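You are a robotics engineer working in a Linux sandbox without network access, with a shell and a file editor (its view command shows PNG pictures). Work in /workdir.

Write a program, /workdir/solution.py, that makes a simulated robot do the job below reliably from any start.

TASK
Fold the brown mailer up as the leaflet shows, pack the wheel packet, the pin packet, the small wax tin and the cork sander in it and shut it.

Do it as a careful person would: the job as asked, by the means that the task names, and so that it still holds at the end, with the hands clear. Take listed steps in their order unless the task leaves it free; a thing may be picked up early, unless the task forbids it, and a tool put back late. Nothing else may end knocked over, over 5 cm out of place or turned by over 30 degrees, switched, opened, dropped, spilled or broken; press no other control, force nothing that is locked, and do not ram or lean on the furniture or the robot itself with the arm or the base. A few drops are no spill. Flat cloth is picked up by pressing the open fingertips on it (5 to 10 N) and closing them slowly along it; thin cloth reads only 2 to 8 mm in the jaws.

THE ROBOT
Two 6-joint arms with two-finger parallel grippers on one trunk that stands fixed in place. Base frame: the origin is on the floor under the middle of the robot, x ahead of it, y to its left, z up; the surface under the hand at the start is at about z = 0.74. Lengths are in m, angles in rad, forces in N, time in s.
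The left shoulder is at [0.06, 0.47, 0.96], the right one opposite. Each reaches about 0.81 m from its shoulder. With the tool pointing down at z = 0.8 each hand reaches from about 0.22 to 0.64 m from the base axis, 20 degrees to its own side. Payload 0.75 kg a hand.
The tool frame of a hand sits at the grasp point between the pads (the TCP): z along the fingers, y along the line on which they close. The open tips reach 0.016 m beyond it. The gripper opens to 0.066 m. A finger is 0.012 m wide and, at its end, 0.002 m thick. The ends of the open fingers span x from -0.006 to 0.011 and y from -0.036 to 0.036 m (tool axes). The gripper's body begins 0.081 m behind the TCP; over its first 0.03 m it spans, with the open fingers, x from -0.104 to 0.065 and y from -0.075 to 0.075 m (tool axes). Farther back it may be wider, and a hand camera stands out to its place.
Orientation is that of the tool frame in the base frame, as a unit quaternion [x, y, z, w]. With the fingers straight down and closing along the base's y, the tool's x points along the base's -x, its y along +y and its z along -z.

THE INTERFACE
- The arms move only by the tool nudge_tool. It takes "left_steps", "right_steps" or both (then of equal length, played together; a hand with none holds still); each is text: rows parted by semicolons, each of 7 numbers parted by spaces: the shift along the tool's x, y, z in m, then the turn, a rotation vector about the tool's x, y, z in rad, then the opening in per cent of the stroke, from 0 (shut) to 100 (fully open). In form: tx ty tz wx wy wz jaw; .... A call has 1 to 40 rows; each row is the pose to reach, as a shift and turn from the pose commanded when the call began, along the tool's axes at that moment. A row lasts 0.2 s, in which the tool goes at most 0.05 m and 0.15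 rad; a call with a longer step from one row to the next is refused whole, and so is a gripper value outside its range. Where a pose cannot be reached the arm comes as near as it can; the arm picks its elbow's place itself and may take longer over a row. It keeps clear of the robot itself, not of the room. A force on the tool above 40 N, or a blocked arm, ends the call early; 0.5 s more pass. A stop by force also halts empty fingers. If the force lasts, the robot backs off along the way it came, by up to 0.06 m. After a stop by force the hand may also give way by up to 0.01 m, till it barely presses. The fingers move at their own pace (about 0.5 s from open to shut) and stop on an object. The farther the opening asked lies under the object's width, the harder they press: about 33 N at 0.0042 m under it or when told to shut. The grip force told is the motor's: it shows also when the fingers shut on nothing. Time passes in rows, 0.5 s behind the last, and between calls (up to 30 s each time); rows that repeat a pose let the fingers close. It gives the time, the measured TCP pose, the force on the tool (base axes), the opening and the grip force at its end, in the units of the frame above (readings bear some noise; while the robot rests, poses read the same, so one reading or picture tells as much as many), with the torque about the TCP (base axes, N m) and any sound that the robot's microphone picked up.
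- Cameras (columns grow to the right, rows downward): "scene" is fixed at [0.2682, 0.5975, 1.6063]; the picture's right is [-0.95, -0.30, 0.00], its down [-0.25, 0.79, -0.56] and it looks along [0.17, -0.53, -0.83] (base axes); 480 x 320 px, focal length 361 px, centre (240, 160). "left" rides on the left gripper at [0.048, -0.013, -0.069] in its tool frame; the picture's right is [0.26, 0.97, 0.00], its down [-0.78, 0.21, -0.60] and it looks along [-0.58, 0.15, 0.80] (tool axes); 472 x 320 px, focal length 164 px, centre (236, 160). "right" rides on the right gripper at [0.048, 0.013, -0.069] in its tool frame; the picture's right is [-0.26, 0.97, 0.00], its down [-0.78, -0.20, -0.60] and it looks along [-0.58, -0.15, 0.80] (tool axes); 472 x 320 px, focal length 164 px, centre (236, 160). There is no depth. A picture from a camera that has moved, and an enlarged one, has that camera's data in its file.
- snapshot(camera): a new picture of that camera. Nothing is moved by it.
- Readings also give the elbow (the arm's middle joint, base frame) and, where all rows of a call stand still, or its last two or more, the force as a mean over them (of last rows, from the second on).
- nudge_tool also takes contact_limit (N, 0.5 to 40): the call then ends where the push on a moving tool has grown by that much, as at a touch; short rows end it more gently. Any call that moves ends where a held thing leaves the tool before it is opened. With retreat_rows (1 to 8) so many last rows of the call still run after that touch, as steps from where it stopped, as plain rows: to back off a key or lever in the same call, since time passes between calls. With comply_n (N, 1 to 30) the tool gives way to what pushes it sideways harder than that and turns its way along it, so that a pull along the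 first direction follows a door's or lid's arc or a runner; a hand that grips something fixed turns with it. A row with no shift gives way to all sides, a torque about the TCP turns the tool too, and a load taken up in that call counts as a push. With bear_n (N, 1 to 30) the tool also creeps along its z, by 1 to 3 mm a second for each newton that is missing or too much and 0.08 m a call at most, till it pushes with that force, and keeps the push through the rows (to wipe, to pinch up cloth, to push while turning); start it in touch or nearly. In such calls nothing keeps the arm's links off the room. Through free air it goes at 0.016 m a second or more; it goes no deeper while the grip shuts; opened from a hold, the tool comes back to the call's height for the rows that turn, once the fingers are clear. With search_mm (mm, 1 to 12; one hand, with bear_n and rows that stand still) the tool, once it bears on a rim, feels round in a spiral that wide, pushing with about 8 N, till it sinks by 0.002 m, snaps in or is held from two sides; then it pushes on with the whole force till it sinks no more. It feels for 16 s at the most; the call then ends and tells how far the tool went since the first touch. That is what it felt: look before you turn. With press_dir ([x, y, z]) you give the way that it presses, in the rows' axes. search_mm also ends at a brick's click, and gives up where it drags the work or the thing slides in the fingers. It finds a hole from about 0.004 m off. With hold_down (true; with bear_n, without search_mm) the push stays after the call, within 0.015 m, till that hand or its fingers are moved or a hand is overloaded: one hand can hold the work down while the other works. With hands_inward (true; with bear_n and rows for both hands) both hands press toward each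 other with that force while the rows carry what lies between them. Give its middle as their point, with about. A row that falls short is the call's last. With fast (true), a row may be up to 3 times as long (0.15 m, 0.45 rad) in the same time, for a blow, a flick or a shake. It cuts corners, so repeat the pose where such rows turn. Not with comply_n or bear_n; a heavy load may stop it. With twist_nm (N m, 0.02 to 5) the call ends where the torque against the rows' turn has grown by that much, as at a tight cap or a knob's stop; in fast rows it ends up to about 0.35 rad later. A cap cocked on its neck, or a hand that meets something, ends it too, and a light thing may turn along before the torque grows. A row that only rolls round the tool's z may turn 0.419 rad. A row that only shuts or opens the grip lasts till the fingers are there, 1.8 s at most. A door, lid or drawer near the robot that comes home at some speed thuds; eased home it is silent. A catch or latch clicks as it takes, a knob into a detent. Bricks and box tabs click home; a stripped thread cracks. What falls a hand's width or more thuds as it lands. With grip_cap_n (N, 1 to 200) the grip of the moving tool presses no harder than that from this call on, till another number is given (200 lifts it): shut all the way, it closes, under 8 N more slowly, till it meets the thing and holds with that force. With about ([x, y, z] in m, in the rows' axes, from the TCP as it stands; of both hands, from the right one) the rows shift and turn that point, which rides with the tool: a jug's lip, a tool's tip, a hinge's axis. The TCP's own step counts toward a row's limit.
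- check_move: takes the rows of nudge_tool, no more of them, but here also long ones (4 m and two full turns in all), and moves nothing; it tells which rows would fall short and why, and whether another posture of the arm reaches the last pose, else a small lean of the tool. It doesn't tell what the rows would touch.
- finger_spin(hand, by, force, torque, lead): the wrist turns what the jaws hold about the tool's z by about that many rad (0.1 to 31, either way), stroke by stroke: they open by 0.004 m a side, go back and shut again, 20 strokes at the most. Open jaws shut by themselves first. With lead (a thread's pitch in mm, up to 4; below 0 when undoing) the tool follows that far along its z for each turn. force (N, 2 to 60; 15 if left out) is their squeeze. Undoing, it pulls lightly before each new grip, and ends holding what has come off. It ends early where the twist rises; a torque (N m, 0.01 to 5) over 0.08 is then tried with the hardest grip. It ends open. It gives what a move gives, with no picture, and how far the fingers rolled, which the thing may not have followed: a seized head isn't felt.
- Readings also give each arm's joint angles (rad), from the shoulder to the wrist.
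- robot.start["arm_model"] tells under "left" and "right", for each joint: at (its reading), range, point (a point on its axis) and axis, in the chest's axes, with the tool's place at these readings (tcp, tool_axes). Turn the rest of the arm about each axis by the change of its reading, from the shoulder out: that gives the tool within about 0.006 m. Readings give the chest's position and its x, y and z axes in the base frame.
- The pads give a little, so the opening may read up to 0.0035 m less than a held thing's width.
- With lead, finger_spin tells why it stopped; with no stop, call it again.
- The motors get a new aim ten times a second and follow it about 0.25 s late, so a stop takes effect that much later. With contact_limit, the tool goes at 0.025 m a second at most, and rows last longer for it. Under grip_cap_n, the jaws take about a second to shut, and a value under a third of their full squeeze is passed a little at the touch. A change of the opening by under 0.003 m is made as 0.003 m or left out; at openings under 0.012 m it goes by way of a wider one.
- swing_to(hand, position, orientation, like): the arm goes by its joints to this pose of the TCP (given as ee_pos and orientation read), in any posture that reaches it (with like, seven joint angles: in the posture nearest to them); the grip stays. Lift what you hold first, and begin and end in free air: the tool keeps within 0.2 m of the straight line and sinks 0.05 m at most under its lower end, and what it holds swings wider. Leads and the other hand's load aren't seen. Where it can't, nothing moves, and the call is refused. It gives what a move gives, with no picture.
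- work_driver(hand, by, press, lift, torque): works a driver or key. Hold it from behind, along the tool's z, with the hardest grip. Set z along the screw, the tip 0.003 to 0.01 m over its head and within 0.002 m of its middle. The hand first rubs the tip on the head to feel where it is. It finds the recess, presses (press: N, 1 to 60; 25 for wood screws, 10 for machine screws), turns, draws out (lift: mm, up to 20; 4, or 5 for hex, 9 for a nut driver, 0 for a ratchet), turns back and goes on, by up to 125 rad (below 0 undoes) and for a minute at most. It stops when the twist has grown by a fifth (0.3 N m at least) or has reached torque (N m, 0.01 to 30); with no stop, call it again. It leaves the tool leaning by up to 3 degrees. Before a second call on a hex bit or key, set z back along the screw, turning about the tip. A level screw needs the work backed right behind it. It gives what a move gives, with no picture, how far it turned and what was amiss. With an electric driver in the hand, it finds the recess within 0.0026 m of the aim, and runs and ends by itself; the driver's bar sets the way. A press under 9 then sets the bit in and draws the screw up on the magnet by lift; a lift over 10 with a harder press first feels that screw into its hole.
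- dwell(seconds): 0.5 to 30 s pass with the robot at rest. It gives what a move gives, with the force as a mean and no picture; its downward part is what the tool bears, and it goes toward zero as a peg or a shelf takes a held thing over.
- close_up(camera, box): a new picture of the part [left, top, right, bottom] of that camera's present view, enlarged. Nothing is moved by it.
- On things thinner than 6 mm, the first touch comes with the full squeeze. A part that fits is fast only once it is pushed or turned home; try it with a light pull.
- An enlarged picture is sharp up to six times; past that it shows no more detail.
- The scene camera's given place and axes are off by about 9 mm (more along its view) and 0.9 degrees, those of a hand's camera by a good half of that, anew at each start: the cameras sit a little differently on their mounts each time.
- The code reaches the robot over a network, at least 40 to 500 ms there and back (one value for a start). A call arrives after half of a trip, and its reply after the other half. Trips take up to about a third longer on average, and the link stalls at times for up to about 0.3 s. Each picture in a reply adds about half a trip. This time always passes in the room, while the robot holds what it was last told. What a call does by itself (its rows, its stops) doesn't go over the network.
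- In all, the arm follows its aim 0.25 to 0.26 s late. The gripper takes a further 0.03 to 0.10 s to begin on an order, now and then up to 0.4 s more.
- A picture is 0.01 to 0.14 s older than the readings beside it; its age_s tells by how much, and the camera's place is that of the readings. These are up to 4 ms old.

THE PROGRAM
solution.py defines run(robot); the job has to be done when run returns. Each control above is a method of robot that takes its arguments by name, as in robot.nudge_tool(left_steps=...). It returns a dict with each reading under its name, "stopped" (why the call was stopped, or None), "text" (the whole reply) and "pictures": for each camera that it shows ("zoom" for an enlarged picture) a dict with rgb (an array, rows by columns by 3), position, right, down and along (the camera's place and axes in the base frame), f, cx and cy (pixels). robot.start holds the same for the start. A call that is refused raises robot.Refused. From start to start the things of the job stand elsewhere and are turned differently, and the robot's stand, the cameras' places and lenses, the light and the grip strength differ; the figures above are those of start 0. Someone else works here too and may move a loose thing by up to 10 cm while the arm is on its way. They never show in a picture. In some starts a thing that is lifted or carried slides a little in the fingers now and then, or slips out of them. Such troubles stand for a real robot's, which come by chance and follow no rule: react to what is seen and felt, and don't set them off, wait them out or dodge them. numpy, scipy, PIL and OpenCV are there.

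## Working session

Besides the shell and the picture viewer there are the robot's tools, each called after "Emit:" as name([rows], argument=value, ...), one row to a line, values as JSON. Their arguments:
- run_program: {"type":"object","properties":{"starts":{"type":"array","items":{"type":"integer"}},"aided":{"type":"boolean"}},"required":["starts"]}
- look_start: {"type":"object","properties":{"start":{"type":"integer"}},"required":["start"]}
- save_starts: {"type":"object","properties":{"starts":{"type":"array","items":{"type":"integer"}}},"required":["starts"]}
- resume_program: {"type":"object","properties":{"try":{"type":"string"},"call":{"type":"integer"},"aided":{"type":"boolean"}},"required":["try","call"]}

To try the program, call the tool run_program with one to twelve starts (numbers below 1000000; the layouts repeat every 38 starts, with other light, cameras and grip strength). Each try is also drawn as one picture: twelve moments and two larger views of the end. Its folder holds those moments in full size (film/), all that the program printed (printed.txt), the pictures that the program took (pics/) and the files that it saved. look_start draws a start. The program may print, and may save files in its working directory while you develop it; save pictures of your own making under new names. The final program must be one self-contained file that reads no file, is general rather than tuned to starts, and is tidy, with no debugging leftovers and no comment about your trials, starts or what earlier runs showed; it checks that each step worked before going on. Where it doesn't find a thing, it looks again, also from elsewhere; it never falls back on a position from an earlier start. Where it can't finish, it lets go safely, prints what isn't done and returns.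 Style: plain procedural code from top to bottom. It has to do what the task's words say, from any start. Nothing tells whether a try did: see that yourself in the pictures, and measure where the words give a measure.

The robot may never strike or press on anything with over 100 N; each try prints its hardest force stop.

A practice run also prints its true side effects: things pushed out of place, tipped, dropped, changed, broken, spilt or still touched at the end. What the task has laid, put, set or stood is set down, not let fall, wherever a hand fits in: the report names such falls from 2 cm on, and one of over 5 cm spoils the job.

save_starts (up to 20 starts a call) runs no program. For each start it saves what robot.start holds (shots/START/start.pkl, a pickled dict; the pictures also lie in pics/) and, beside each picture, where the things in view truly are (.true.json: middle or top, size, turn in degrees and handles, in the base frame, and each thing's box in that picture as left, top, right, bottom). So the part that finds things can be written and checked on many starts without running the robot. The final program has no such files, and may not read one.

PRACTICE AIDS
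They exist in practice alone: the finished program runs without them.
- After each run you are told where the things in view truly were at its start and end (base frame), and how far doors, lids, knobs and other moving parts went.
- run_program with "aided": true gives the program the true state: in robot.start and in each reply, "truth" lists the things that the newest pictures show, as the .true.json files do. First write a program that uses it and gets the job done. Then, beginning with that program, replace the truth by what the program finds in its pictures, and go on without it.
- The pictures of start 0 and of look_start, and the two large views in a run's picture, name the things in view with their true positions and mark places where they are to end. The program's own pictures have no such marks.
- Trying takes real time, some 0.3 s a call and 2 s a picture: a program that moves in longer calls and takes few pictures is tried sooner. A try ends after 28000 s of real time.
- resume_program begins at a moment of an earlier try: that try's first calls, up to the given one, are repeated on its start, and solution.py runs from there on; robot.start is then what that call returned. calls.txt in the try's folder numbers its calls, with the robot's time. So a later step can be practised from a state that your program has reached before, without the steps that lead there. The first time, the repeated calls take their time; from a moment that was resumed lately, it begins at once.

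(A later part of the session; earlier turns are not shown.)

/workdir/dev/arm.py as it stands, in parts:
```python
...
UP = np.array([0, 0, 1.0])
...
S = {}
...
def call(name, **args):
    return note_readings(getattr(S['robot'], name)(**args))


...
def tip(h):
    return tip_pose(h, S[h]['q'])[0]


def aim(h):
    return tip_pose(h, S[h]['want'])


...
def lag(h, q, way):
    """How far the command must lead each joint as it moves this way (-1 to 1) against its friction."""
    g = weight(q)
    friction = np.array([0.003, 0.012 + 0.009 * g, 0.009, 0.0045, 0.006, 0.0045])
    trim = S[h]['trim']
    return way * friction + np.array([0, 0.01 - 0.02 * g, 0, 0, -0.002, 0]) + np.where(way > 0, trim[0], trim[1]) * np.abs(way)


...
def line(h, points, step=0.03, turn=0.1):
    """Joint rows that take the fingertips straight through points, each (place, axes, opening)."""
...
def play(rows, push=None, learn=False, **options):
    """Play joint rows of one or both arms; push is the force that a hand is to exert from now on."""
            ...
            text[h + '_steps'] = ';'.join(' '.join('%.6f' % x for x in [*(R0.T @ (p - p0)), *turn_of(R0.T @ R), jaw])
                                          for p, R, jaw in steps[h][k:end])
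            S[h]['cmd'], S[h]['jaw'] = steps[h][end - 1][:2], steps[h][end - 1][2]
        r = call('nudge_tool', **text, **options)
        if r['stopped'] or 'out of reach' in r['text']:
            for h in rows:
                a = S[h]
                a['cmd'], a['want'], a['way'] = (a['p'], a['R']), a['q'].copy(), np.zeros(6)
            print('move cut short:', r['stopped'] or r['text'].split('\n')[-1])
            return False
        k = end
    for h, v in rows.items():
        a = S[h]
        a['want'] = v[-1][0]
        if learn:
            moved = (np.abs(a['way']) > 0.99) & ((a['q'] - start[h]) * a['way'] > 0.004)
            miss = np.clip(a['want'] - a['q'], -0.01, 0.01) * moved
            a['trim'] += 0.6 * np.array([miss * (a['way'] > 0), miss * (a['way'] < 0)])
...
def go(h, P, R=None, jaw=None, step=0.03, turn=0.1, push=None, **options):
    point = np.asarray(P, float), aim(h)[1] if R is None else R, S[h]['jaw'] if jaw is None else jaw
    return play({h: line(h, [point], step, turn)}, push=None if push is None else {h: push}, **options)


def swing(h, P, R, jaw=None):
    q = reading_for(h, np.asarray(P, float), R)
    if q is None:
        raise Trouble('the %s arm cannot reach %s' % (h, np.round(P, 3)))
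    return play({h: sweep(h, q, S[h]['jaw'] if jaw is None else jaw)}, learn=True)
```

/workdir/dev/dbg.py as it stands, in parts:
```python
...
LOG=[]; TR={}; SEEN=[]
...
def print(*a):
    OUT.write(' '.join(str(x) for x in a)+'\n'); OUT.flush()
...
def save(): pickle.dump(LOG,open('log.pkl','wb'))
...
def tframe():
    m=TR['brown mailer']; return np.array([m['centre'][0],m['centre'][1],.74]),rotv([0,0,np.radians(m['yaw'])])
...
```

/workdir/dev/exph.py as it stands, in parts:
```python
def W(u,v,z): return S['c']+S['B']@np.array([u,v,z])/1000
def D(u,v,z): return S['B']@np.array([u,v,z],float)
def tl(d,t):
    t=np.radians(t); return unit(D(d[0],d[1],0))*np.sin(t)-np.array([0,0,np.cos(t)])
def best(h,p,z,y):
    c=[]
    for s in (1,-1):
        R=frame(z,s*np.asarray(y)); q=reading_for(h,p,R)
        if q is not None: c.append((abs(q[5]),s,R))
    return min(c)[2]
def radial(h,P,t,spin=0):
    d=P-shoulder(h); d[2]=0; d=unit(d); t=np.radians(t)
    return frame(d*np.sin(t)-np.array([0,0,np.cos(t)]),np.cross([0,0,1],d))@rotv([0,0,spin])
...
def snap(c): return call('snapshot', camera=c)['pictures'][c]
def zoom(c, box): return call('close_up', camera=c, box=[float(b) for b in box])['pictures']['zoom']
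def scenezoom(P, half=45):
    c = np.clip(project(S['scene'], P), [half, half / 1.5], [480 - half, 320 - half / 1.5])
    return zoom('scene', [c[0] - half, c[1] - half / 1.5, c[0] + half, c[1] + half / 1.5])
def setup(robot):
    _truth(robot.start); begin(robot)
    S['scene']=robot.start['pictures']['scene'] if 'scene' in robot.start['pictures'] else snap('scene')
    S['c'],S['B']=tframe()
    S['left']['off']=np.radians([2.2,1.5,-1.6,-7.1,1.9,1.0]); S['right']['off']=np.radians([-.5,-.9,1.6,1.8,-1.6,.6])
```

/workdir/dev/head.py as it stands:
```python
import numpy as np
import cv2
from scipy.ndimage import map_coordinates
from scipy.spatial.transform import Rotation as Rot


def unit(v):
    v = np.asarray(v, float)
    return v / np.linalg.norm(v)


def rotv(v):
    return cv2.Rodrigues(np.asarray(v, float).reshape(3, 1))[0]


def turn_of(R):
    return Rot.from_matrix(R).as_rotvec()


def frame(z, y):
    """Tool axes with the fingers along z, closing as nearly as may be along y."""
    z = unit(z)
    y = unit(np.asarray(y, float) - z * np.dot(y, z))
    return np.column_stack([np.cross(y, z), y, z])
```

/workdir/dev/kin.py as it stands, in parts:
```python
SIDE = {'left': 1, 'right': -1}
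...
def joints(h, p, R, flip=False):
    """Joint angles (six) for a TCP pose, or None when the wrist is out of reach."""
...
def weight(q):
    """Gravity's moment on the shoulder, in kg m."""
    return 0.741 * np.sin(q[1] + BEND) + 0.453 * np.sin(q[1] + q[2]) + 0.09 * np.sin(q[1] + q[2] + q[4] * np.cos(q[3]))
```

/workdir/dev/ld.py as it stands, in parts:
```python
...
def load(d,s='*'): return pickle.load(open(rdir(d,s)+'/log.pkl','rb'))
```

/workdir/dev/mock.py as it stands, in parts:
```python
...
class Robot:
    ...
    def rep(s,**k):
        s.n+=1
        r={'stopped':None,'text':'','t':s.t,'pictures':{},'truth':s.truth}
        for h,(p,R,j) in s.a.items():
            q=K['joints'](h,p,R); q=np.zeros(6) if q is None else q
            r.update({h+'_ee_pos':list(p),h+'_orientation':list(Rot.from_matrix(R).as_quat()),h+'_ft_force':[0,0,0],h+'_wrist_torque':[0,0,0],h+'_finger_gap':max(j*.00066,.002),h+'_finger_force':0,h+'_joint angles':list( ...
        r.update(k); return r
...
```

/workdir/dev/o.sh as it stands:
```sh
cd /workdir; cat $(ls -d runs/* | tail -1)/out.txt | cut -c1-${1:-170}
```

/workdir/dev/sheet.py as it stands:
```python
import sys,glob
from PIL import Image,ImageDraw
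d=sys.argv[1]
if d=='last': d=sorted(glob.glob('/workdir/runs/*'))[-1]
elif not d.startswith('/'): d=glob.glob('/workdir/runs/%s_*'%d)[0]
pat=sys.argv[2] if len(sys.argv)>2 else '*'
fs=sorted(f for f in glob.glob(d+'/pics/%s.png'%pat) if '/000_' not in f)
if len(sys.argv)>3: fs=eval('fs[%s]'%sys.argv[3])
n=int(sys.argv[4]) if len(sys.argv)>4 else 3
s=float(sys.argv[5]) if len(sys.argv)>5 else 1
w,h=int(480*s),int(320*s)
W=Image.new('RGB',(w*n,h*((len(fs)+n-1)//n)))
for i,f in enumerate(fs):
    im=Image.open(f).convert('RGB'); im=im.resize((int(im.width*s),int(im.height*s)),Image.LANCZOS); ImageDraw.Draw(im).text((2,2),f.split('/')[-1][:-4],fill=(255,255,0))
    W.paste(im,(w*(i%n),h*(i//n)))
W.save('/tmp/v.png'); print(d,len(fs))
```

View /tmp/v.png

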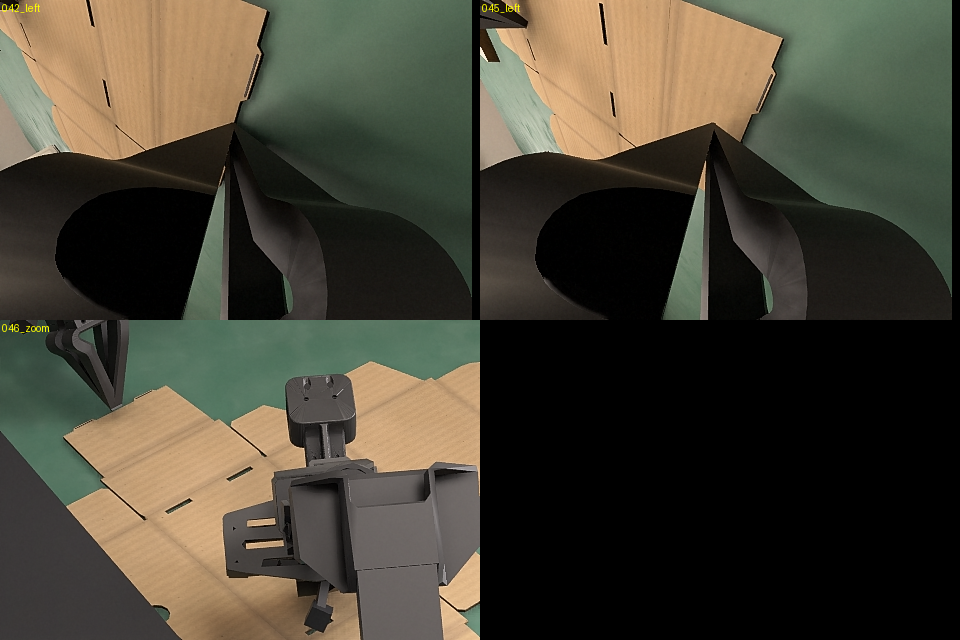

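```bash
cd /workdir; cat dev/ld.py; cat > /tmp/lagchk.py <<'E'
import sys,pickle,numpy as np
sys.path.insert(0,'/workdir/dev')
exec(open('dev/head.py').read()+open('dev/kin.py').read())
np.set_printoptions(precision=0,suppress=True,linewidth=170)
L=pickle.load(open(sys.argv[1]+'/log.pkl','rb'))
cmd={}; prev={}
for i,(n,a,r) in enumerate(L):
    if n=='swing_to': cmd[a['hand']]=(np.array(a['position']),Rot.from_quat(a['orientation']).as_matrix())
    for h in SIDE:
        if n=='nudge_tool' and a.get(h+'_steps'):
            row=np.array(a[h+'_steps'].split(';')[-1].split(),float); p,R=cmd[h]; cmd[h]=(p+R@row[:3],R@rotv(row[3:6]))
        if h in cmd and h+'_ee_pos' in r and h==sys.argv[2]:
            qm=np.delete(r[h+'_joint angles'],2); qp=joints(h,np.array(r[h+'_ee_pos']),Rot.from_quat(r[h+'_orientation']).as_matrix()); qc=joints(h,*cmd[h])
            if n=='swing_to' or a.get(h+'_steps'):
                print(i,'cmd-meas',(qc-qm)*1000,'dq',(qm-prev.get(h,qm))*1000,'ik-read',(qp-qm)*1000,'g%.2f'%weight(qm))
            prev[h]=qm
E
python3 /tmp/lagchk.py runs/012_start36 left;python3 /tmp/lagchk.py runs/012_start36 right
```

```text
import pickle,glob,sys
def rdir(d,s='*'):
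    if d=='last': return sorted(glob.glob('/workdir/runs/*_start%s'%s))[-1]
    return glob.glob('/workdir/runs/%03d_start%s'%(int(d),s))[0]
def load(d,s='*'): return pickle.load(open(rdir(d,s)+'/log.pkl','rb'))
1 cmd-meas [-0. -6.  0. -0. -0.  2.] dq [0. 0. 0. 0. 0. 0.] ik-read [-0.  1. -1. -0.  2. -0.] g0.92
2 cmd-meas [-0. -6. -2. -0. -2.  2.] dq [0. 0. 2. 0. 2. 0.] ik-read [-0.  1. -2. -0. -2. -0.] g0.92
3 cmd-meas [ -8. -20.   6.  16.  -4. -15.] dq [-1032.  -586.  1434.   955.  -733. -1508.] ik-read [ 0. -2.  1.  2. -0. -1.] g0.39
5 cmd-meas [-0. -1.  3.  4. -5.  2.] dq [  -9.  202.   35.  187. -131. -269.] ik-read [-2. -1.  2.  3. -1. -5.] g0.44
6 cmd-meas [ -0. -21. -10.   4.   9.  -6.] dq [ 10. -93. -14. -92.  47. 130.] ik-read [ 1.  0.  2.  0. -1.  1.] g0.41
7 cmd-meas [  8.  -2. -12.   1.  -5.  15.] dq [116.  18. -12.  76. -51.  35.] ik-read [-1. -1.  1.  1.  1. -1.] g0.43
8 cmd-meas [ -0.  -0. -12.  -1.   2.   3.] dq [ -14.   63. -108.  -45.   34.   50.] ik-read [-0. -1.  1.  1. -1.  1.] g0.49
9 cmd-meas [ -6. -23.   3.   0.   3.  -2.] dq [-100.  -82.  119.  -23.   22.  -98.] ik-read [ 0. -1. -0.  2. -0.  1.] g0.41
10 cmd-meas [ -4. -21. -15.   2.   6.   2.] dq [ -5. -21.  -2. -19.  11.  30.] ik-read [ 0.  0. -0.  0. -0.  2.] g0.41
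11 cmd-meas [-5.  4.  4.  5. -3. -7.] dq [  0.  17.   0.  18. -13. -23.] ik-read [ 1.  1. -1. -1.  1.  2.] g0.41
12 cmd-meas [-1.  1.  1.  1.  1. -6.] dq [ 28.   5.   2.  15. -13.  14.] ik-read [ 2.  1. -1. -2. -1.  4.] g0.42
13 cmd-meas [-1. -1.  3. 12. -3. -5.] dq [ -32.  201.   17.  189.  -96. -303.] ik-read [ 1. -3.  1. -1. -2.  1.] g0.46
26 cmd-meas [ 7. -4. -8. 10. -6. -1.] dq [   7.  130.  -18.  157.  -38. -186.] ik-read [-1. -1.  1.  2.  1. -1.] g0.50
27 cmd-meas [ 6. -1. -3.  5. -5.  4.] dq [  5.  22.   0.  38.  -9. -40.] ik-read [-0.  2.  1.  5.  1. -5.] g0.50
28 cmd-meas [ 4. -4. -1. -6. -5. 12.] dq [  2.  11.   0.  21.  -2. -21.] ik-read [-1. -1.  2.  5. -0. -4.] g0.51
29 cmd-meas [ 4. -2. -9.  1. -3.  3.] dq [ 0.  7. -2. -5. -3. -2.] ik-read [-0. -2.  2.  2. -1. -2.] g0.51
30 cmd-meas [  1.  -0. -10.  -3.   2.   2.] dq [ 3.  3.  0. 17. -6. -7.] ik-read [-1. -0.  1.  4.  1. -3.] g0.51
31 cmd-meas [  5. -23.  -6.  13.   1. -10.] dq [47. -3. -7. 23. -8. 26.] ik-read [ 1. -0.  1.  3. -1. -0.] g0.51
32 cmd-meas [23. -1. -3. 15.  3. -2.] dq [ 7. -2.  2. 19. -6. -3.] ik-read [ 0. -2.  0.  2. -0. -0.] g0.51
34 cmd-meas [ -0. -28.   4.  -1.   6.   5.] dq [ 32. -14.   0. -12.   7.  27.] ik-read [-2.  0.  1.  2.  1. -1.] g0.51
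35 cmd-meas [ -2. -27.   5.  -2.   8.   4.] dq [ 19. -44.   2. -40.   2.  72.] ik-read [-0.  0.  1.  3.  0. -1.] g0.50
2 cmd-meas [ 0. -0.  0. -1.  1.  2.] dq [0. 0. 0. 0. 0. 0.] ik-read [ 1.  0. -0. -1.  0.  2.] g0.67
4 cmd-meas [  3.  -4. -15.   1. -10.  -6.] dq [ 767.  535. -379.  -37. -655. -346.] ik-read [-1.  0.  1.  3.  1. -1.] g1.01
14 cmd-meas [-2. -1. -3. -3. -5.  3.] dq [  -3.   64.   52.   14. -123.  -10.] ik-read [-0. -1.  3.  0. -4. -1.] g1.02
15 cmd-meas [ -2. -52. -11.  -7.  -1.   6.] dq [  0. -19. -26.  -2.  55.   7.] ik-read [-1. -0.  2.  1. -1.  1.] g1.02
16 cmd-meas [ -6. -49.   3.  11.  -7. -11.] dq [-32. -82. 141.  19. -68. -49.] ik-read [ 0.  0.  1.  0. -1.  1.] g0.97
17 cmd-meas [ -3.  -0. -26.  -1.  12.   0.] dq [-54.  42. -85.  63.  37. -98.] ik-read [-1. -0. -0. -0. -1. -1.] g1.00
18 cmd-meas [  7.  -6. -16. -12.   8.  16.] dq [ 82.  26. -56. -77.  26. 138.] ik-read [ 1. -0.  2. -3. -1.  3.] g1.02
19 cmd-meas [  2. -51. -12.  -2.   1.   3.] dq [  7.  -7.  -7. -16.  19.  19.] ik-read [-0.  1. -0.  1.  1.  1.] g1.02
20 cmd-meas [ -6. -41.  -3.   6.  -6. -10.] dq [  0.  -2.  16.   2. -19.  -1.] ik-read [-0. -1.  2.  3. -2. -2.] g1.02
21 cmd-meas [ -3. -50.  -0.  -1.  -5.   1.] dq [ -9.  -8.  17.  12. -12. -20.] ik-read [-0. -1.  2.  1. -2. -1.] g1.01
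22 cmd-meas [ 3. -6. -6. -5. -9. 10.] dq [  6. 103. -12.  -7. -94.   9.] ik-read [ 1. -1.  2. -2. -3.  4.] g1.04
23 cmd-meas [  1.  -7.   3.   2. -14.   5.] dq [  1.  56.   2.  -8. -53.   7.] ik-read [-1. -1.  0.  4.  1. -4.] g1.04
24 cmd-meas [ -1.  -2.   1.  -7. -13.   6.] dq [  0.  13.   1.  14. -21. -10.] ik-read [-0.  0. -1. -1.  1.  0.] g1.05
25 cmd-meas [-3. 26. 15.  4.  6. -1.] dq [  0.  -1.   4. -11.  -8.  14.] ik-read [ 1.  0.  1.  1. -3.  1.] g1.05
```

```bash
cd /workdir; cat > dev/exp.py <<'E'
def land(h,u,v,tag='land'):
    go(h,W(u,v,8),step=.01,learn=True)
    go(h,W(u,v,2),step=.003)
    for z in (-1,-3,-5):
        go(h,W(u,v,z),step=.003); rep(tag,h)
    return (tip(h)[2]-.74)*1000
def run(robot):
    setup(robot)
    try:
        P=W(60,0,3); R=radial('right',P,30)
        swing('right',P+UP*.12,R,0)
        for z in (.06,.03,.05,.015): go('right',P+UP*z,step=.01,learn=True)
        go('right',P+UP*.003,step=.003)
        go('right',P+UP*.003,push=[0,0,-12]);rep('hold','right')
        S['c'],S['B']=tframe()
        for t in (35,55,10):
            RL=best('left',W(-230,0,0),tl((1,0),t),D(1,0,0))
            swing('left',W(-222,0,80),RL,0)
            go('left',W(-222,0,30),step=.01,learn=True)
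            z0=land('left',-222,0); 
            go('left',W(-222,0,z0),step=.003); rep('unload')
            go('left',W(-214,0,z0-1),step=.002); rep('push')
            go('left',W(-210,0,z0-1),step=.002); rep('push'); zoom('left',[150,70,330,190])
            for z in (1,3,6,10):
                go('left',W(-210,0,z0+z),step=.001); rep('lift')
            zoom('left',[150,70,330,190])
            go('left',W(-230,0,z0+10),step=.005); rep('off')
    finally:
        save()
E
dev/b.sh head.py kin.py arm.py model.py dbg.py exph.py exp.py; python3 dev/mock.py 36; python3 - <<'E'
import json,glob,collections
c=collections.Counter()
for f in glob.glob('/workdir/shots/*/pics/*.true.json'):
    for t in json.load(open(f))['things']: c[t['name']]+=1
print(c)
E
```

```text
call 30 left {'table'} [0.323 0.379 0.758] [-0.28  0.59  2.51  1.52  0.93 -1.53]
call 31 left {'table'} [0.323 0.379 0.752] [-0.28  0.61  2.5   1.54  0.93 -1.55]
call 32 left {'table'} [0.323 0.379 0.749] [-0.28  0.62  2.5   1.54  0.93 -1.56]
call 33 left {'table'} [0.323 0.379 0.747] [-0.28  0.63  2.5   1.55  0.93 -1.57]
call 34 left {'table'} [0.323 0.379 0.745] [-0.28  0.64  2.49  1.55  0.93 -1.58]
call 35 left {'table'} [0.323 0.379 0.745] [-0.28  0.64  2.49  1.55  0.93 -1.58]
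call 36 left {'table'} [0.322 0.371 0.744] [-0.25  0.65  2.5   1.59  0.93 -1.59]
call 37 left {'table'} [0.324 0.368 0.744] [-0.23  0.65  2.5   1.61  0.93 -1.59]
call 39 left {'table'} [0.324 0.368 0.747] [-0.23  0.63  2.5   1.6   0.93 -1.58]
call 40 left {'table'} [0.324 0.368 0.749] [-0.23  0.62  2.5   1.6   0.93 -1.57]
call 41 left {'table'} [0.324 0.367 0.753] [-0.23  0.61  2.51  1.59  0.93 -1.56]
call 42 left {'table'} [0.324 0.367 0.757] [-0.23  0.59  2.51  1.58  0.93 -1.54]
call 44 left {'table'} [0.321 0.387 0.755] [-0.32  0.6   2.5   1.49  0.94 -1.53]
ok 36 61 calls 78 s
Counter({'brown mailer': 114, 'wheel packet': 114, 'brown mailer inside': 114, 'pin packet': 114, 'small wax tin': 114, 'cork sander': 114, 'brown mailer back wall': 114, 'brown mailer right outer wall': 111, 'brown mailer right wall top': 111, 'brown mailer front wall': 99, 'goods board': 99, 'brown mailer right back ear': 96, 'brown mailer right front ear': 93, 'brown mailer right inner wall': 90, 'brown mailer left outer wall': 78, 'brown mailer right lid wing': 57, 'brown mailer lid': 48, 'brown mailer left front ear': 48, 'brown mailer left back ear': 39, 'brown mailer left wall top': 27, 'brown mailer tuck flap': 15, 'brown mailer left lid wing': 12, 'brown mailer left inner wall': 3})
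```

Emit:
run_program(starts=[36], aided=true)

```text
start 36: the program ran to its end; ended at 81 s after 61 calls; force stops 3, the hardest at 49 N; side effects: post box is still touched; picture: runs/013_start36/film.png
truly, at the start (base frame, m): brown mailer middle [0.33, 0.13, 0.741], turned -84.0 degrees; wheel packet middle [0.423, -0.206, 0.765], turned -6.0 degrees; brown mailer inside top [0.334, 0.13, 0.743], turned -84.0 degrees; pin packet middle [0.421, -0.278, 0.765], turned 7.0 degrees; small wax tin middle [0.329, -0.206, 0.765], turned -90.0 degrees; cork sander middle [0.329, -0.278, 0.765], turned -12.0 degrees; goods board middle [0.375, -0.24, 0.748], turned -90.0 degrees; brown mailer right outer wall middle [0.343, 0.008, 0.741], turned to -0.0 degrees (shut 90.0, open 0.0); brown mailer right back ear middle [0.426, 0.024, 0.741], turned to 0.0 degrees (shut 90.0, open 0.0); brown mailer back wall middle [0.416, 0.139, 0.741], turned to -0.0 degrees (shut 90.0, open 0.0); brown mailer right wall top middle [0.346, -0.024, 0.741], turned to 0.0 degrees (shut 90.0, open 0.0); brown mailer right front ear middle [0.258, 0.007, 0.741], turned to -0.0 degrees (shut 90.0, open 0.0); brown mailer front wall middle [0.246, 0.121, 0.741], turned to 0.0 degrees (shut 90.0, open 0.0); brown mailer right inner wall middle [0.35, -0.056, 0.741], turned to 0.0 degrees (shut 90.0, open 0.0); brown mailer right lid wing middle [0.51, 0.045, 0.741], turned to 0.0 degrees (shut 90.0, open 0.0); brown mailer lid middle [0.499, 0.147, 0.741], turned to -0.0 degrees (shut 90.0, open 0.0)
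truly, at the end (base frame, m): brown mailer middle [0.331, 0.122, 0.741], turned -83.0 degrees; wheel packet middle [0.423, -0.206, 0.765], turned -6.0 degrees; brown mailer inside top [0.335, 0.123, 0.743], turned -83.0 degrees; pin packet middle [0.421, -0.278, 0.765], turned 7.0 degrees; small wax tin middle [0.329, -0.206, 0.765], turned -90.0 degrees; cork sander middle [0.329, -0.278, 0.765], turned -12.0 degrees; brown mailer left inner wall middle [0.309, 0.308, 0.742], turned to -0.0 degrees (shut 90.0, open 0.0); brown mailer right outer wall middle [0.346, 0.001, 0.742], turned to 0.0 degrees (shut 90.0, open 0.0); brown mailer front wall middle [0.246, 0.112, 0.742], turned to 0.1 degrees (shut 90.0, open 0.0); brown mailer left wall top middle [0.312, 0.276, 0.742], turned to 0.0 degrees (shut 90.0, open 0.0); brown mailer right front ear middle [0.261, -0.002, 0.742], turned to 0.0 degrees (shut 90.0, open 0.0); brown mailer right wall top middle [0.35, -0.031, 0.742], turned to -0.0 degrees (shut 90.0, open 0.0); brown mailer back wall middle [0.416, 0.133, 0.741], turned to -0.0 degrees (shut 90.0, open 0.0); brown mailer left outer wall middle [0.316, 0.244, 0.741], turned to 0.0 degrees (shut 90.0, open 0.0); brown mailer right back ear middle [0.428, 0.019, 0.742], turned to 0.0 degrees (shut 90.0, open 0.0); brown mailer right inner wall middle [0.353, -0.063, 0.742], turned to -0.0 degrees (shut 90.0, open 0.0)
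truly, parts that move: brown mailer right outer wall turns from 90 (shut) to 0 (open) degrees: -0 at the start, -0 to -0 on the way, 0 at the end; brown mailer right back ear turns from 90 (shut) to 0 (open) degrees: 0 at the start, 0 to 0 on the way, 0 at the end; brown mailer back wall turns from 90 (shut) to 0 (open) degrees: -0 at the start, -0 to -0 on the way, -0 at the end; brown mailer right wall top turns from 90 (shut) to 0 (open) degrees: 0 at the start, 0 to 0 on the way, -0 at the end; brown mailer right front ear turns from 90 (shut) to 0 (open) degrees: -0 at the start, -0 to -0 on the way, 0 at the end; brown mailer front wall turns from 90 (shut) to 0 (open) degrees: 0 at the start, 0 to 0.1 on the way, 0.1 at the end; brown mailer right inner wall turns from 90 (shut) to 0 (open) degrees: 0 at the start, 0 to 0 on the way, -0 at the end; brown mailer right lid wing turns from 90 (shut) to 0 (open) degrees: 0 at the start, 0 to 0 on the way, 0 at the end
```

```bash
cd /workdir; dev/o.sh
```

```text
move cut short: chest axes: [[1.0, 0.0, 0.0], [0.0, 1.0, 0.0], [0.0, 0.0, 1.0]]
move cut short: chest axes: [[1.0, 0.0, 0.0], [0.0, 1.0, 0.0], [0.0, 0.0, 1.0]]
move cut short: chest axes: [[1.0, 0.0, 0.0], [0.0, 1.0, 0.0], [0.0, 0.0, 1.0]]
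move cut short: chest axes: [[1.0, 0.0, 0.0], [0.0, 1.0, 0.0], [0.0, 0.0, 1.0]]
#10 hold r [ 45.8 -13.6   8.9] F [-10.   5.   7.] g0.0 | box [0. 1. 1.] -84.0 0 
#15 land l [-221.9   -0.8   -2.1] F [-2. -5.  9.] g0.0 | box [ 1. -1.  1.] -84.0 0 
#16 land l [-221.9   -0.6   -2.2] F [-7. -9. 18.] g0.0 | box [ 1. -1.  1.] -84.0 0 
#17 land l [-221.9   -0.4   -2.4] F [-10. -12.  30.] g0.0 | box [ 2. -1.  1.] -84.0 0 
#18 unload l [-221.9   -0.5   -2. ] F [-2. -1.  3.] g0.0 | box [ 2. -1.  1.] -84.0 0 
move cut short: stopped in row 5 (left hand): the force on the tool passed its limit at 49 N (the readings are from after the stop); the commanded pose is now the measure
#19 push l [-219.5    0.8   -0.3] F [-1.  0.  1.] g0.0 | box [ 2. -1.  1.] -84.0 0 
move cut short: stopped in row 6 (left hand): the force on the tool passed its limit at 45 N (the readings are from after the stop); the commanded pose is now the measure
#20 push l [-218.7    2.    -1.1] F [-6. -1.  9.] g0.0 | box [ 2. -1.  1.] -84.0 0 
#22 lift l [-210.5    1.6   -0.7] F [-0. -1.  3.] g0.1 | box [ 7. -1.  1.] -83.0 0 
#23 lift l [-210.2   -0.2    0.2] F [-0.  1. -4.] g0.0 | box [ 8. -1.  2.] -83.0 0 
#24 lift l [-209.6    1.7    3.7] F [ 2.  4. -4.] g0.0 | box [ 8. -1.  2.] -83.0 0 
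#25 lift l [-209.5    1.5    8.2] F [ 1.  3. -5.] g0.0 | box [ 8. -1.  2.] -83.0 0 
#27 off l [-228.9    0.3    7.9] F [ 1.  3. -5.] g0.0 | box [ 8. -1.  2.] -83.0 0 
#32 land l [-222.5    2.8    3.6] F [ -5. -10.  26.] g0.0 | box [ 8. -1.  1.] -83.0 0 
#33 land l [-222.3    3.4    3.5] F [ -6. -13.  33.] g0.0 | box [ 8. -1.  1.] -83.0 0 
move cut short: stopped in row 1 (left hand): the force on the tool passed its limit at 40 N (the readings are from after the stop); the commanded pose is now the measure
#34 land l [-222.5    3.7    4.6] F [ 1. -2. 11.] g0.0 | box [ 8. -1.  1.] -83.0 0 
#35 unload l [-222.3    3.1    4.2] F [-1.  5.  3.] g0.0 | box [ 8. -1.  1.] -83.0 0 
#36 push l [-217.7    4.3    3.6] F [-9.  2. 11.] g0.0 | box [ 8. -1.  1.] -83.0 0 
#37 push l [-210.     2.7    3.7] F [-1.  3. -0.] g0.0 | box [ 8. -1.  1.] -83.0 0 
#39 lift l [-209.     0.2    4.9] F [ 0.  2. -6.] g0.0 | box [ 8. -1.  1.] -83.0 0 
#40 lift l [-209.2    0.6    7.4] F [ 0.  1. -6.] g0.0 | box [ 8. -1.  1.] -83.0 0 
#41 lift l [-209.9    0.8    9.9] F [ 1.  3. -6.] g0.0 | box [ 8. -1.  1.] -83.0 0 
#42 lift l [-210.2    1.2   14.4] F [ 1.  3. -5.] g0.0 | box [ 8. -1.  1.] -83.0 0 
#44 off l [-228.6   -0.7   15.3] F [ 1. -2. -1.] g0.0 | box [ 8. -1.  1.] -83.0 0 
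#49 land l [-222.2   -0.9   -1.6] F [-1. -3.  3.] g0.0 | box [ 8. -1.  1.] -83.0 0 
#50 land l [-221.7   -0.3   -2.4] F [-7. -2. 24.] g0.7 | box [ 8. -1.  1.] -83.0 0 
#51 land l [-221.8   -0.4   -2.4] F [-6. -8. 22.] g0.6 | box [ 8. -1.  1.] -83.0 0 
#52 unload l [-222.2   -0.4   -2.4] F [-4. -8. 19.] g0.0 | box [ 8. -1.  1.] -83.0 0 
#53 push l [-220.6   -0.2   -2.1] F [-19. -11.  26.] g2.7 | box [ 8. -1.  1.] -83.0 0 
#54 push l [-219.6   -0.4   -2. ] F [-24. -11.  29.] g3.6 | box [ 8. -1.  1.] -83.0 0 
#56 lift l [-212.     1.8   -0.7] F [-0. -2. -3.] g0.0 | box [ 8. -1.  1.] -83.0 0 
#57 lift l [-210.2    2.2   -0.1] F [-1. -1. -3.] g0.0 | box [ 8. -1.  1.] -83.0 0 
#58 lift l [-210.4    0.4    1. ] F [ 1.  3. -4.] g0.0 | box [ 8. -1.  1.] -83.0 0 
#59 lift l [-209.4    0.4    5.8] F [ 2.  4. -4.] g0.0 | box [ 8. -1.  1.] -83.0 0 
#61 off l [-229.1    0.2    7. ] F [ 3.  4. -4.] g0.0 | box [ 8. -1.  1.] -83.0 0 
```

```bash
cd /workdir; python3 - <<'E'
import sys; sys.path.insert(0,'dev')
from ld import *
L=load(13)
for i in range(3,10):
    n,a,r=L[i]; print(i,n,len(a.get('right_steps','').split(';')),[l for l in r['text'].split('\n') if 'reach' in l], r['right_joint angles'])
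print(L[9][2]['text'])
E
```

```text
3 nudge_tool 13 ['right hand out of reach, approached as far as the arm can: row 12 (row 12: the arm would meet the other arm; short by 0.011 m and 0.035 rad)'] [1.002, 0.597, 0.0, 1.379, -0.038, 0.731, 0.056]
4 nudge_tool 9 ['right hand out of reach, approached as far as the arm can: row 1 (row 1: the arm would meet the other arm; short by 0.012 m and 0.0 rad)'] [1.004, 0.602, 0.0, 1.374, -0.037, 0.731, 0.052]
5 nudge_tool 11 ['right hand out of reach, approached as far as the arm can: row 1 (row 1: the arm would meet the other arm; short by 0.013 m and 0.0 rad)'] [1.004, 0.604, 0.0, 1.372, -0.037, 0.731, 0.052]
6 nudge_tool 10 ['right hand out of reach, approached as far as the arm can: row 1 (row 1: the arm would meet the other arm; short by 0.012 m and 0.0 rad)'] [1.004, 0.606, 0.0, 1.372, -0.037, 0.73, 0.052]
7 nudge_tool 13 [] [1.159, 0.867, 0.0, 1.267, -0.143, 0.572, 0.222]
8 nudge_tool 4 [] [1.159, 0.881, 0.0, 1.269, -0.145, 0.552, 0.23]
9 nudge_tool 1 [] [1.159, 0.88, 0.0, 1.276, -0.152, 0.541, 0.244]
t: 14.5
left_ee_pos: [0.3439, 0.0734, 0.9778]
left_orientation: [0.003, 1.0, 0.022, -0.017]
left_ft_force: [-1.6, 3.0, -0.5]
left_wrist_torque: [0.06, 0.11, 0.0]
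left_finger_gap: 0.0659
left_finger_force: 0.0
left_joint angles: [0.949, 0.511, 0.0, 1.11, 0.002, 1.574, 0.942]
left_elbow: [0.176, 0.3081, 1.192]
right_ee_pos: [0.3169, 0.0792, 0.761]
right_orientation: [-0.478, 0.849, 0.102, 0.203]
right_ft_force: [3.7, 10.7, 6.7]
right_wrist_torque: [0.1, -0.07, 0.0]
right_finger_gap: 0.0
right_finger_force: 18.2
right_joint angles: [1.159, 0.88, 0.0, 1.276, -0.152, 0.541, 0.244]
right_elbow: [0.1679, -0.2241, 1.106]
right joints allow a turn about the tool's z of: [2.793, -3.316]
chest position: [-0.0001, 0.0003, 0.96]
chest axes: [[1.0, 0.0, 0.0001], [0.0, 1.0, -0.0001], [-0.0001, 0.0001, 1.0]]
```

```bash
cd /workdir
python3 - <<'E'
s=open('/workdir/dev/arm.py').read()
s=s.replace("print('move cut short:', r['stopped'] or r['text'].split('\\n')[-1])","print('move cut short:', r['stopped'] or r['text'][r['text'].index('out of reach'):].split('\\n')[0])")
s=s.replace("np.array([0, 0.01 - 0.02 * g, 0, 0, -0.002, 0])","np.array([0, 0.0 - 0.026 * g, -0.004, 0, 0, 0])")
s=s.replace("friction = np.array([0.003, 0.012 + 0.009 * g, 0.009, 0.0045, 0.006, 0.0045])","friction = np.array([0.003, 0.003 + 0.019 * g, 0.007, 0.003, 0.005, 0.003])")
open('/workdir/dev/arm.py','w').write(s)
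E
cat > dev/exp.py <<'E'
def land(h,u,v,z=8):
    go(h,W(u,v,z),step=.01,learn=True)
    f0=S[h]['f'][2]
    while z>-6:
        z-=1.5
        go(h,W(u,v,z),step=.003)
        if S[h]['f'][2]-f0>6: break
    rep('landed %.1f'%z,h)
    return (tip(h)[2]-.74)*1000
def run(robot):
    setup(robot)
    try:
        h='left'
        RL=best(h,W(-184,0,0),tl((1,0),2),D(1,0,0))
        swing(h,W(-184.5,0,80),RL,100)
        go(h,W(-184.5,0,30),step=.01,learn=True)
        z0=land(h,-184.5,0)
        P=tip(h); go(h,P,push=[0,0,-8]); rep('press'); snap(h)
        go(h,P,push=[0,0,-8],jaw=75,grip_cap_n=4); rep('close'); print(LOG[-1][2]['left_finger_force']); snap(h)
        P=tip(h); g=S[h]['gap']; piv=P+D(1,0,0)*(g/2+.001); 
        for a in (5,10,20,30,45,60):
            M=rotv(D(0,1,0)*np.radians(a))
            go(h,piv+M@(P-piv),M@RL,turn=.03,push=[0,0,-8]); rep('roll%d'%a)
            if a in(20,60): snap(h); scenezoom(W(-150,0,30))
        go(h,aim(h)[0],push=[0,0,-8],jaw=100); rep('open')
        go(h,aim(h)[0]-aim(h)[1][:,2]*.03); rep('out'); 
        go(h,aim(h)[0]+UP*.05); rep('out'); call('dwell',seconds=10); rep('later'); scenezoom(W(-150,0,30))
    finally:
        save()
E
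dev/b.sh head.py kin.py arm.py model.py dbg.py exph.py exp.py; python3 dev/mock.py 36
```

```text
call 28 left {'table'} [0.303 0.283 0.761] [ 0.87  0.84  1.64 -0.33  1.55  1.23]
ok 36 35 calls 44 s
```

Emit:
run_program(starts=[36], aided=true)

```text
start 36: the program ran to its end; ended at 46 s after 32 calls; force stops 0; side effects: none; picture: runs/014_start36/film.png
truly, at the start (base frame, m): brown mailer middle [0.33, 0.13, 0.741], turned -84.0 degrees; wheel packet middle [0.423, -0.206, 0.765], turned -6.0 degrees; brown mailer inside top [0.334, 0.13, 0.743], turned -84.0 degrees; pin packet middle [0.421, -0.278, 0.765], turned 7.0 degrees; small wax tin middle [0.329, -0.206, 0.765], turned -90.0 degrees; cork sander middle [0.329, -0.278, 0.765], turned -12.0 degrees; goods board middle [0.375, -0.24, 0.748], turned -90.0 degrees; brown mailer right outer wall middle [0.343, 0.008, 0.741], turned to -0.0 degrees (shut 90.0, open 0.0); brown mailer right back ear middle [0.426, 0.024, 0.741], turned to 0.0 degrees (shut 90.0, open 0.0); brown mailer back wall middle [0.416, 0.139, 0.741], turned to -0.0 degrees (shut 90.0, open 0.0); brown mailer right wall top middle [0.346, -0.024, 0.741], turned to 0.0 degrees (shut 90.0, open 0.0); brown mailer right front ear middle [0.258, 0.007, 0.741], turned to -0.0 degrees (shut 90.0, open 0.0); brown mailer front wall middle [0.246, 0.121, 0.741], turned to 0.0 degrees (shut 90.0, open 0.0); brown mailer right inner wall middle [0.35, -0.056, 0.741], turned to 0.0 degrees (shut 90.0, open 0.0); brown mailer right lid wing middle [0.51, 0.045, 0.741], turned to 0.0 degrees (shut 90.0, open 0.0); brown mailer lid middle [0.499, 0.147, 0.741], turned to -0.0 degrees (shut 90.0, open 0.0)
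truly, at the end (base frame, m): brown mailer middle [0.333, 0.121, 0.742], turned -84.0 degrees; wheel packet middle [0.423, -0.206, 0.765], turned -6.0 degrees; brown mailer inside top [0.337, 0.122, 0.743], turned -84.0 degrees; pin packet middle [0.421, -0.278, 0.765], turned 7.0 degrees; small wax tin middle [0.329, -0.206, 0.765], turned -90.0 degrees; cork sander middle [0.329, -0.278, 0.765], turned -12.0 degrees; brown mailer left inner wall middle [0.314, 0.304, 0.754], turned to 18.2 degrees (shut 90.0, open 0.0); brown mailer left outer wall middle [0.32, 0.243, 0.742], turned to 0.0 degrees (shut 90.0, open 0.0); brown mailer left wall top middle [0.317, 0.275, 0.742], turned to 5.6 degrees (shut 90.0, open 0.0); brown mailer left front ear middle [0.237, 0.227, 0.742], turned to 0.0 degrees (shut 90.0, open 0.0); brown mailer left back ear middle [0.405, 0.244, 0.742], turned to 0.0 degrees (shut 90.0, open 0.0); brown mailer front wall middle [0.248, 0.112, 0.742], turned to 0.0 degrees (shut 90.0, open 0.0); brown mailer back wall middle [0.418, 0.13, 0.742], turned to 0.0 degrees (shut 90.0, open 0.0); brown mailer left lid wing middle [0.492, 0.242, 0.742], turned to 0.0 degrees (shut 90.0, open 0.0); brown mailer lid middle [0.502, 0.139, 0.742], turned to -0.0 degrees (shut 90.0, open 0.0); goods board middle [0.375, -0.24, 0.748], turned -90.0 degrees
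truly, parts that move: brown mailer right outer wall turns from 90 (shut) to 0 (open) degrees: -0 at the start, -0 to -0 on the way, -0 at the end; brown mailer right back ear turns from 90 (shut) to 0 (open) degrees: 0 at the start, 0 to 0 on the way, 0 at the end; brown mailer back wall turns from 90 (shut) to 0 (open) degrees: -0 at the start, -0 to -0 on the way, 0 at the end; brown mailer right wall top turns from 90 (shut) to 0 (open) degrees: 0 at the start, 0 to 0 on the way, 0 at the end; brown mailer right front ear turns from 90 (shut) to 0 (open) degrees: -0 at the start, -0 to -0 on the way, -0 at the end; brown mailer front wall turns from 90 (shut) to 0 (open) degrees: 0 at the start, 0 to 0 on the way, 0 at the end; brown mailer right inner wall turns from 90 (shut) to 0 (open) degrees: 0 at the start, 0 to 0 on the way, 0 at the end; brown mailer right lid wing turns from 90 (shut) to 0 (open) degrees: 0 at the start, 0 to 0 on the way, 0 at the end
```

```bash
cd /workdir; dev/o.sh; python3 dev/sheet.py last '*' 0:9 3 .75
```

```text
#13 landed -2.5 l [-183.8   -0.5   -0.9] F [-3. -2. 11.] g65.7 | box [0. 0. 1.] -84.0 0 
#14 press l [-184.1   -0.5   -0.7] F [-2.  1. 11.] g65.9 | box [0. 0. 2.] -84.0 0 topL=1
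#16 close l [-183.4   -0.8   -1. ] F [-1. -1. 12.] g63.1 | box [0. 0. 2.] -84.0 0 topL=1
9.4
#18 roll5 l [-183.4   -0.6    1.9] F [-3. -2. 11.] g63.1 | box [0. 0. 2.] -84.0 0 innerL=3 topL=3
#19 roll10 l [-183.1   -0.6    4.6] F [-4. -2. 12.] g62.9 | box [0. 0. 2.] -84.0 0 innerL=5 topL=6
#20 roll20 l [-181.4   -0.5    9.9] F [-4. -2. 12.] g62.4 | box [0. 0. 1.] -84.0 0 innerL=11 topL=11
#23 roll30 l [-179.    -0.6   15.1] F [-4. -3. 14.] g61.7 | box [0. 0. 1.] -84.0 0 innerL=16 topL=17
#24 roll45 l [-174.7   -1.3   21.1] F [-6. -3. 11.] g59.2 | box [0. 0. 1.] -84.0 0 innerL=28 topL=20
#25 roll60 l [-169.1   -1.7   24.6] F [-6. -4. 12.] g56.6 | box [0. 0. 2.] -84.0 0 innerL=44 topL=19
#28 open l [-167.3   -1.3   27.9] F [-5. -1.  4.] g64.3 | box [3. 1. 2.] -84.0 0 innerL=18 topL=6
#29 out l [-142.9   -0.2   40.7] F [-6. -2.  1.] g65.9 | box [9. 2. 2.] -84.0 0 innerL=18 topL=6
#30 out l [-139.     0.9   93.6] F [ 6.  4. -3.] g65.9 | box [9. 2. 2.] -84.0 0 innerL=18 topL=6
#31 later l [-139.8    0.1   95.6] F [ 4.  2. -3.] g65.9 | box [9. 2. 2.] -84.0 0 innerL=18 topL=6
/workdir/runs/014_start36 7
```

View /tmp/v.png

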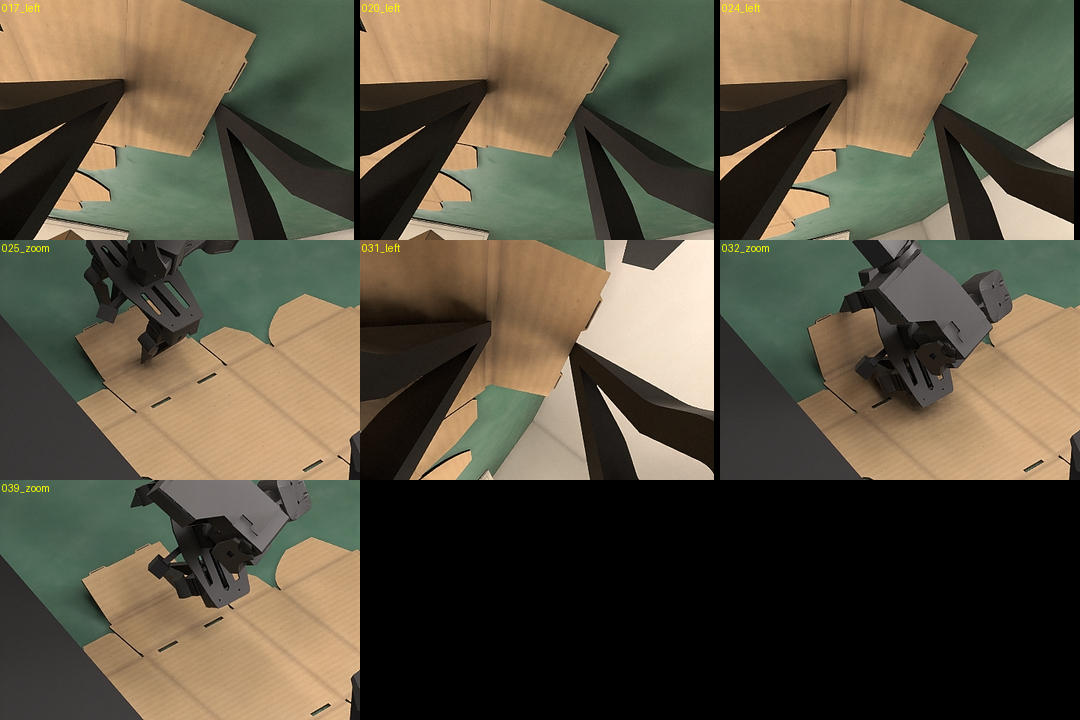

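```bash
cd /workdir
cat >> dev/exph.py <<'E'
def land(h,u,v,z=8):
    go(h,W(u,v,z),step=.01,learn=True)
    f0=S[h]['f'][2]
    while z>-6:
        z-=1.5
        go(h,W(u,v,z),step=.003)
        if S[h]['f'][2]-f0>6: break
    rep('landed %.1f'%z,h)
    return (tip(h)[2]-.74)*1000
def pinchroll(h,edge,d,top=45):
    """edge (u,v); d = direction from the edge to the crease"""
    d=np.array(d,float); m=np.array(edge)+d*29
    R=best(h,W(*m,0),tl(d,2),D(*d,0))
    swing(h,W(*m,80),R,100)
    go(h,W(*m,30),step=.01,learn=True)
    land(h,*m)
    P=tip(h); go(h,P,push=[0,0,-8]); go(h,P,push=[0,0,-8],jaw=75,grip_cap_n=4); rep('close',h)
    P=tip(h); piv=P+D(*d,0)*(S[h]['gap']/2+.001); rows=[]
    for a in np.linspace(0,top,16)[1:]:
        M=rotv(D(-d[1],d[0],0)*np.radians(a)); rows.append((piv+M@(P-piv),M@R,75))
    play({h:line(h,rows)},push={h:[0,0,-8]}); rep('rolled',h)
    go(h,aim(h)[0],push=[0,0,-8],jaw=100); rep('open',h)
    go(h,aim(h)[0]+UP*.06+D(*d,0)*.01,grip_cap_n=200); rep('out',h)
    S['c'],S['B']=tframe()
def hold(h,u,v,t=30,f=12):
    P=W(u,v,3); R=radial(h,P,t)
    swing(h,P+UP*.1,R,0)
    go(h,P+UP*.04,step=.01,learn=True)
    land(h,u,v,16)
    go(h,tip(h),push=[0,0,-f]); rep('hold',h)
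    S['c'],S['B']=tframe()
E
cat > dev/exp.py <<'E'
def run(robot):
    setup(robot)
    try:
        h='left'
        pinchroll(h,(-213.5,0),(1,0),50)
        R=best(h,W(-230,0,0),tl((1,0),45),D(0,1,0))
        swing(h,W(-240,0,100),R,0)
        hold('right',70,0)
        go(h,W(-240,0,30),step=.01,learn=True)
        go(h,W(-225,0,6),step=.01,learn=True); rep('low')
        for u in(-200,-180,-160,-140): go(h,W(u,0,8),step=.005); rep('under')
        scenezoom(W(-100,0,30),60)
        r=45
        def at(a,off=8):
            t=np.radians(a); return W(-93.3-r*np.cos(t)-off*np.sin(t),0,max(8,r*np.sin(t)-off*np.cos(t)))
        for a in (70,90,110,130,150,170):
            play({h:line(h,[(at(b),R,0) for b in range(30,a+1,10)],step=.01)}); rep('arc%d'%a)
            scenezoom(W(-100,0,30),60)
            play({h:line(h,[(at(b),R,0) for b in range(a,19,-10)],step=.01)}); rep(' back')
        call('dwell',seconds=20); rep(' later')
        scenezoom(W(-100,0,30),60)
    finally:
        save()
E
dev/b.sh head.py kin.py arm.py model.py dbg.py exph.py exp.py; python3 dev/mock.py 36
```

```text
ok 36 68 calls 120 s
```

Emit:
run_program(starts=[36], aided=true)

```text
start 36: the program ran to its end; ended at 113 s after 59 calls; force stops 1, the hardest at 40 N; side effects: post box is still touched; picture: runs/015_start36/film.png
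truly, at the start (base frame, m): brown mailer middle [0.33, 0.13, 0.741], turned -84.0 degrees; wheel packet middle [0.423, -0.206, 0.765], turned -6.0 degrees; brown mailer inside top [0.334, 0.13, 0.743], turned -84.0 degrees; pin packet middle [0.421, -0.278, 0.765], turned 7.0 degrees; small wax tin middle [0.329, -0.206, 0.765], turned -90.0 degrees; cork sander middle [0.329, -0.278, 0.765], turned -12.0 degrees; goods board middle [0.375, -0.24, 0.748], turned -90.0 degrees; brown mailer right outer wall middle [0.343, 0.008, 0.741], turned to -0.0 degrees (shut 90.0, open 0.0); brown mailer right back ear middle [0.426, 0.024, 0.741], turned to 0.0 degrees (shut 90.0, open 0.0); brown mailer back wall middle [0.416, 0.139, 0.741], turned to -0.0 degrees (shut 90.0, open 0.0); brown mailer right wall top middle [0.346, -0.024, 0.741], turned to 0.0 degrees (shut 90.0, open 0.0); brown mailer right front ear middle [0.258, 0.007, 0.741], turned to -0.0 degrees (shut 90.0, open 0.0); brown mailer front wall middle [0.246, 0.121, 0.741], turned to 0.0 degrees (shut 90.0, open 0.0); brown mailer right inner wall middle [0.35, -0.056, 0.741], turned to 0.0 degrees (shut 90.0, open 0.0); brown mailer right lid wing middle [0.51, 0.045, 0.741], turned to 0.0 degrees (shut 90.0, open 0.0); brown mailer lid middle [0.499, 0.147, 0.741], turned to -0.0 degrees (shut 90.0, open 0.0)
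truly, at the end (base frame, m): brown mailer middle [0.351, 0.035, 0.742], turned -79.0 degrees; wheel packet middle [0.424, -0.225, 0.765], turned -5.0 degrees; brown mailer inside top [0.355, 0.036, 0.743], turned -79.0 degrees; pin packet middle [0.424, -0.297, 0.765], turned 9.0 degrees; small wax tin middle [0.33, -0.227, 0.765], turned -89.0 degrees; cork sander middle [0.332, -0.299, 0.765], turned -11.0 degrees; brown mailer left inner wall middle [0.32, 0.202, 0.793], turned to 14.1 degrees (shut 90.0, open 0.0); brown mailer front wall middle [0.268, 0.019, 0.742], turned to 0.2 degrees (shut 90.0, open 0.0); brown mailer back wall middle [0.436, 0.051, 0.742], turned to -0.0 degrees (shut 90.0, open 0.0); brown mailer left wall top middle [0.324, 0.18, 0.769], turned to 8.1 degrees (shut 90.0, open 0.0); brown mailer left outer wall middle [0.329, 0.152, 0.755], turned to 26.5 degrees (shut 90.0, open 0.0); brown mailer left front ear middle [0.247, 0.132, 0.742], turned to 0.0 degrees (shut 90.0, open 0.0); brown mailer left back ear middle [0.413, 0.163, 0.742], turned to 0.3 degrees (shut 90.0, open 0.0); brown mailer right outer wall middle [0.374, -0.086, 0.742], turned to 0.0 degrees (shut 90.0, open 0.0); brown mailer right back ear middle [0.455, -0.062, 0.742], turned to 1.2 degrees (shut 90.0, open 0.0); brown mailer right wall top middle [0.38, -0.117, 0.742], turned to 0.0 degrees (shut 90.0, open 0.0)
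truly, parts that move: brown mailer right outer wall turns from 90 (shut) to 0 (open) degrees: -0 at the start, -0 to 2 on the way, 0 at the end; brown mailer right back ear turns from 90 (shut) to 0 (open) degrees: 0 at the start, 0 to 1.9 on the way, 1.2 at the end; brown mailer back wall turns from 90 (shut) to 0 (open) degrees: -0 at the start, -0 to -0 on the way, -0 at the end; brown mailer right wall top turns from 90 (shut) to 0 (open) degrees: 0 at the start, 0 to 0.1 on the way, 0 at the end; brown mailer right front ear turns from 90 (shut) to 0 (open) degrees: -0 at the start, -0 to 1.9 on the way, 1.1 at the end; brown mailer front wall turns from 90 (shut) to 0 (open) degrees: 0 at the start, 0 to 0.2 on the way, 0.2 at the end; brown mailer right inner wall turns from 90 (shut) to 0 (open) degrees: 0 at the start, 0 to 0 on the way, -0 at the end; brown mailer right lid wing turns from 90 (shut) to 0 (open) degrees: 0 at the start, 0 to 0 on the way, 0 at the end
```

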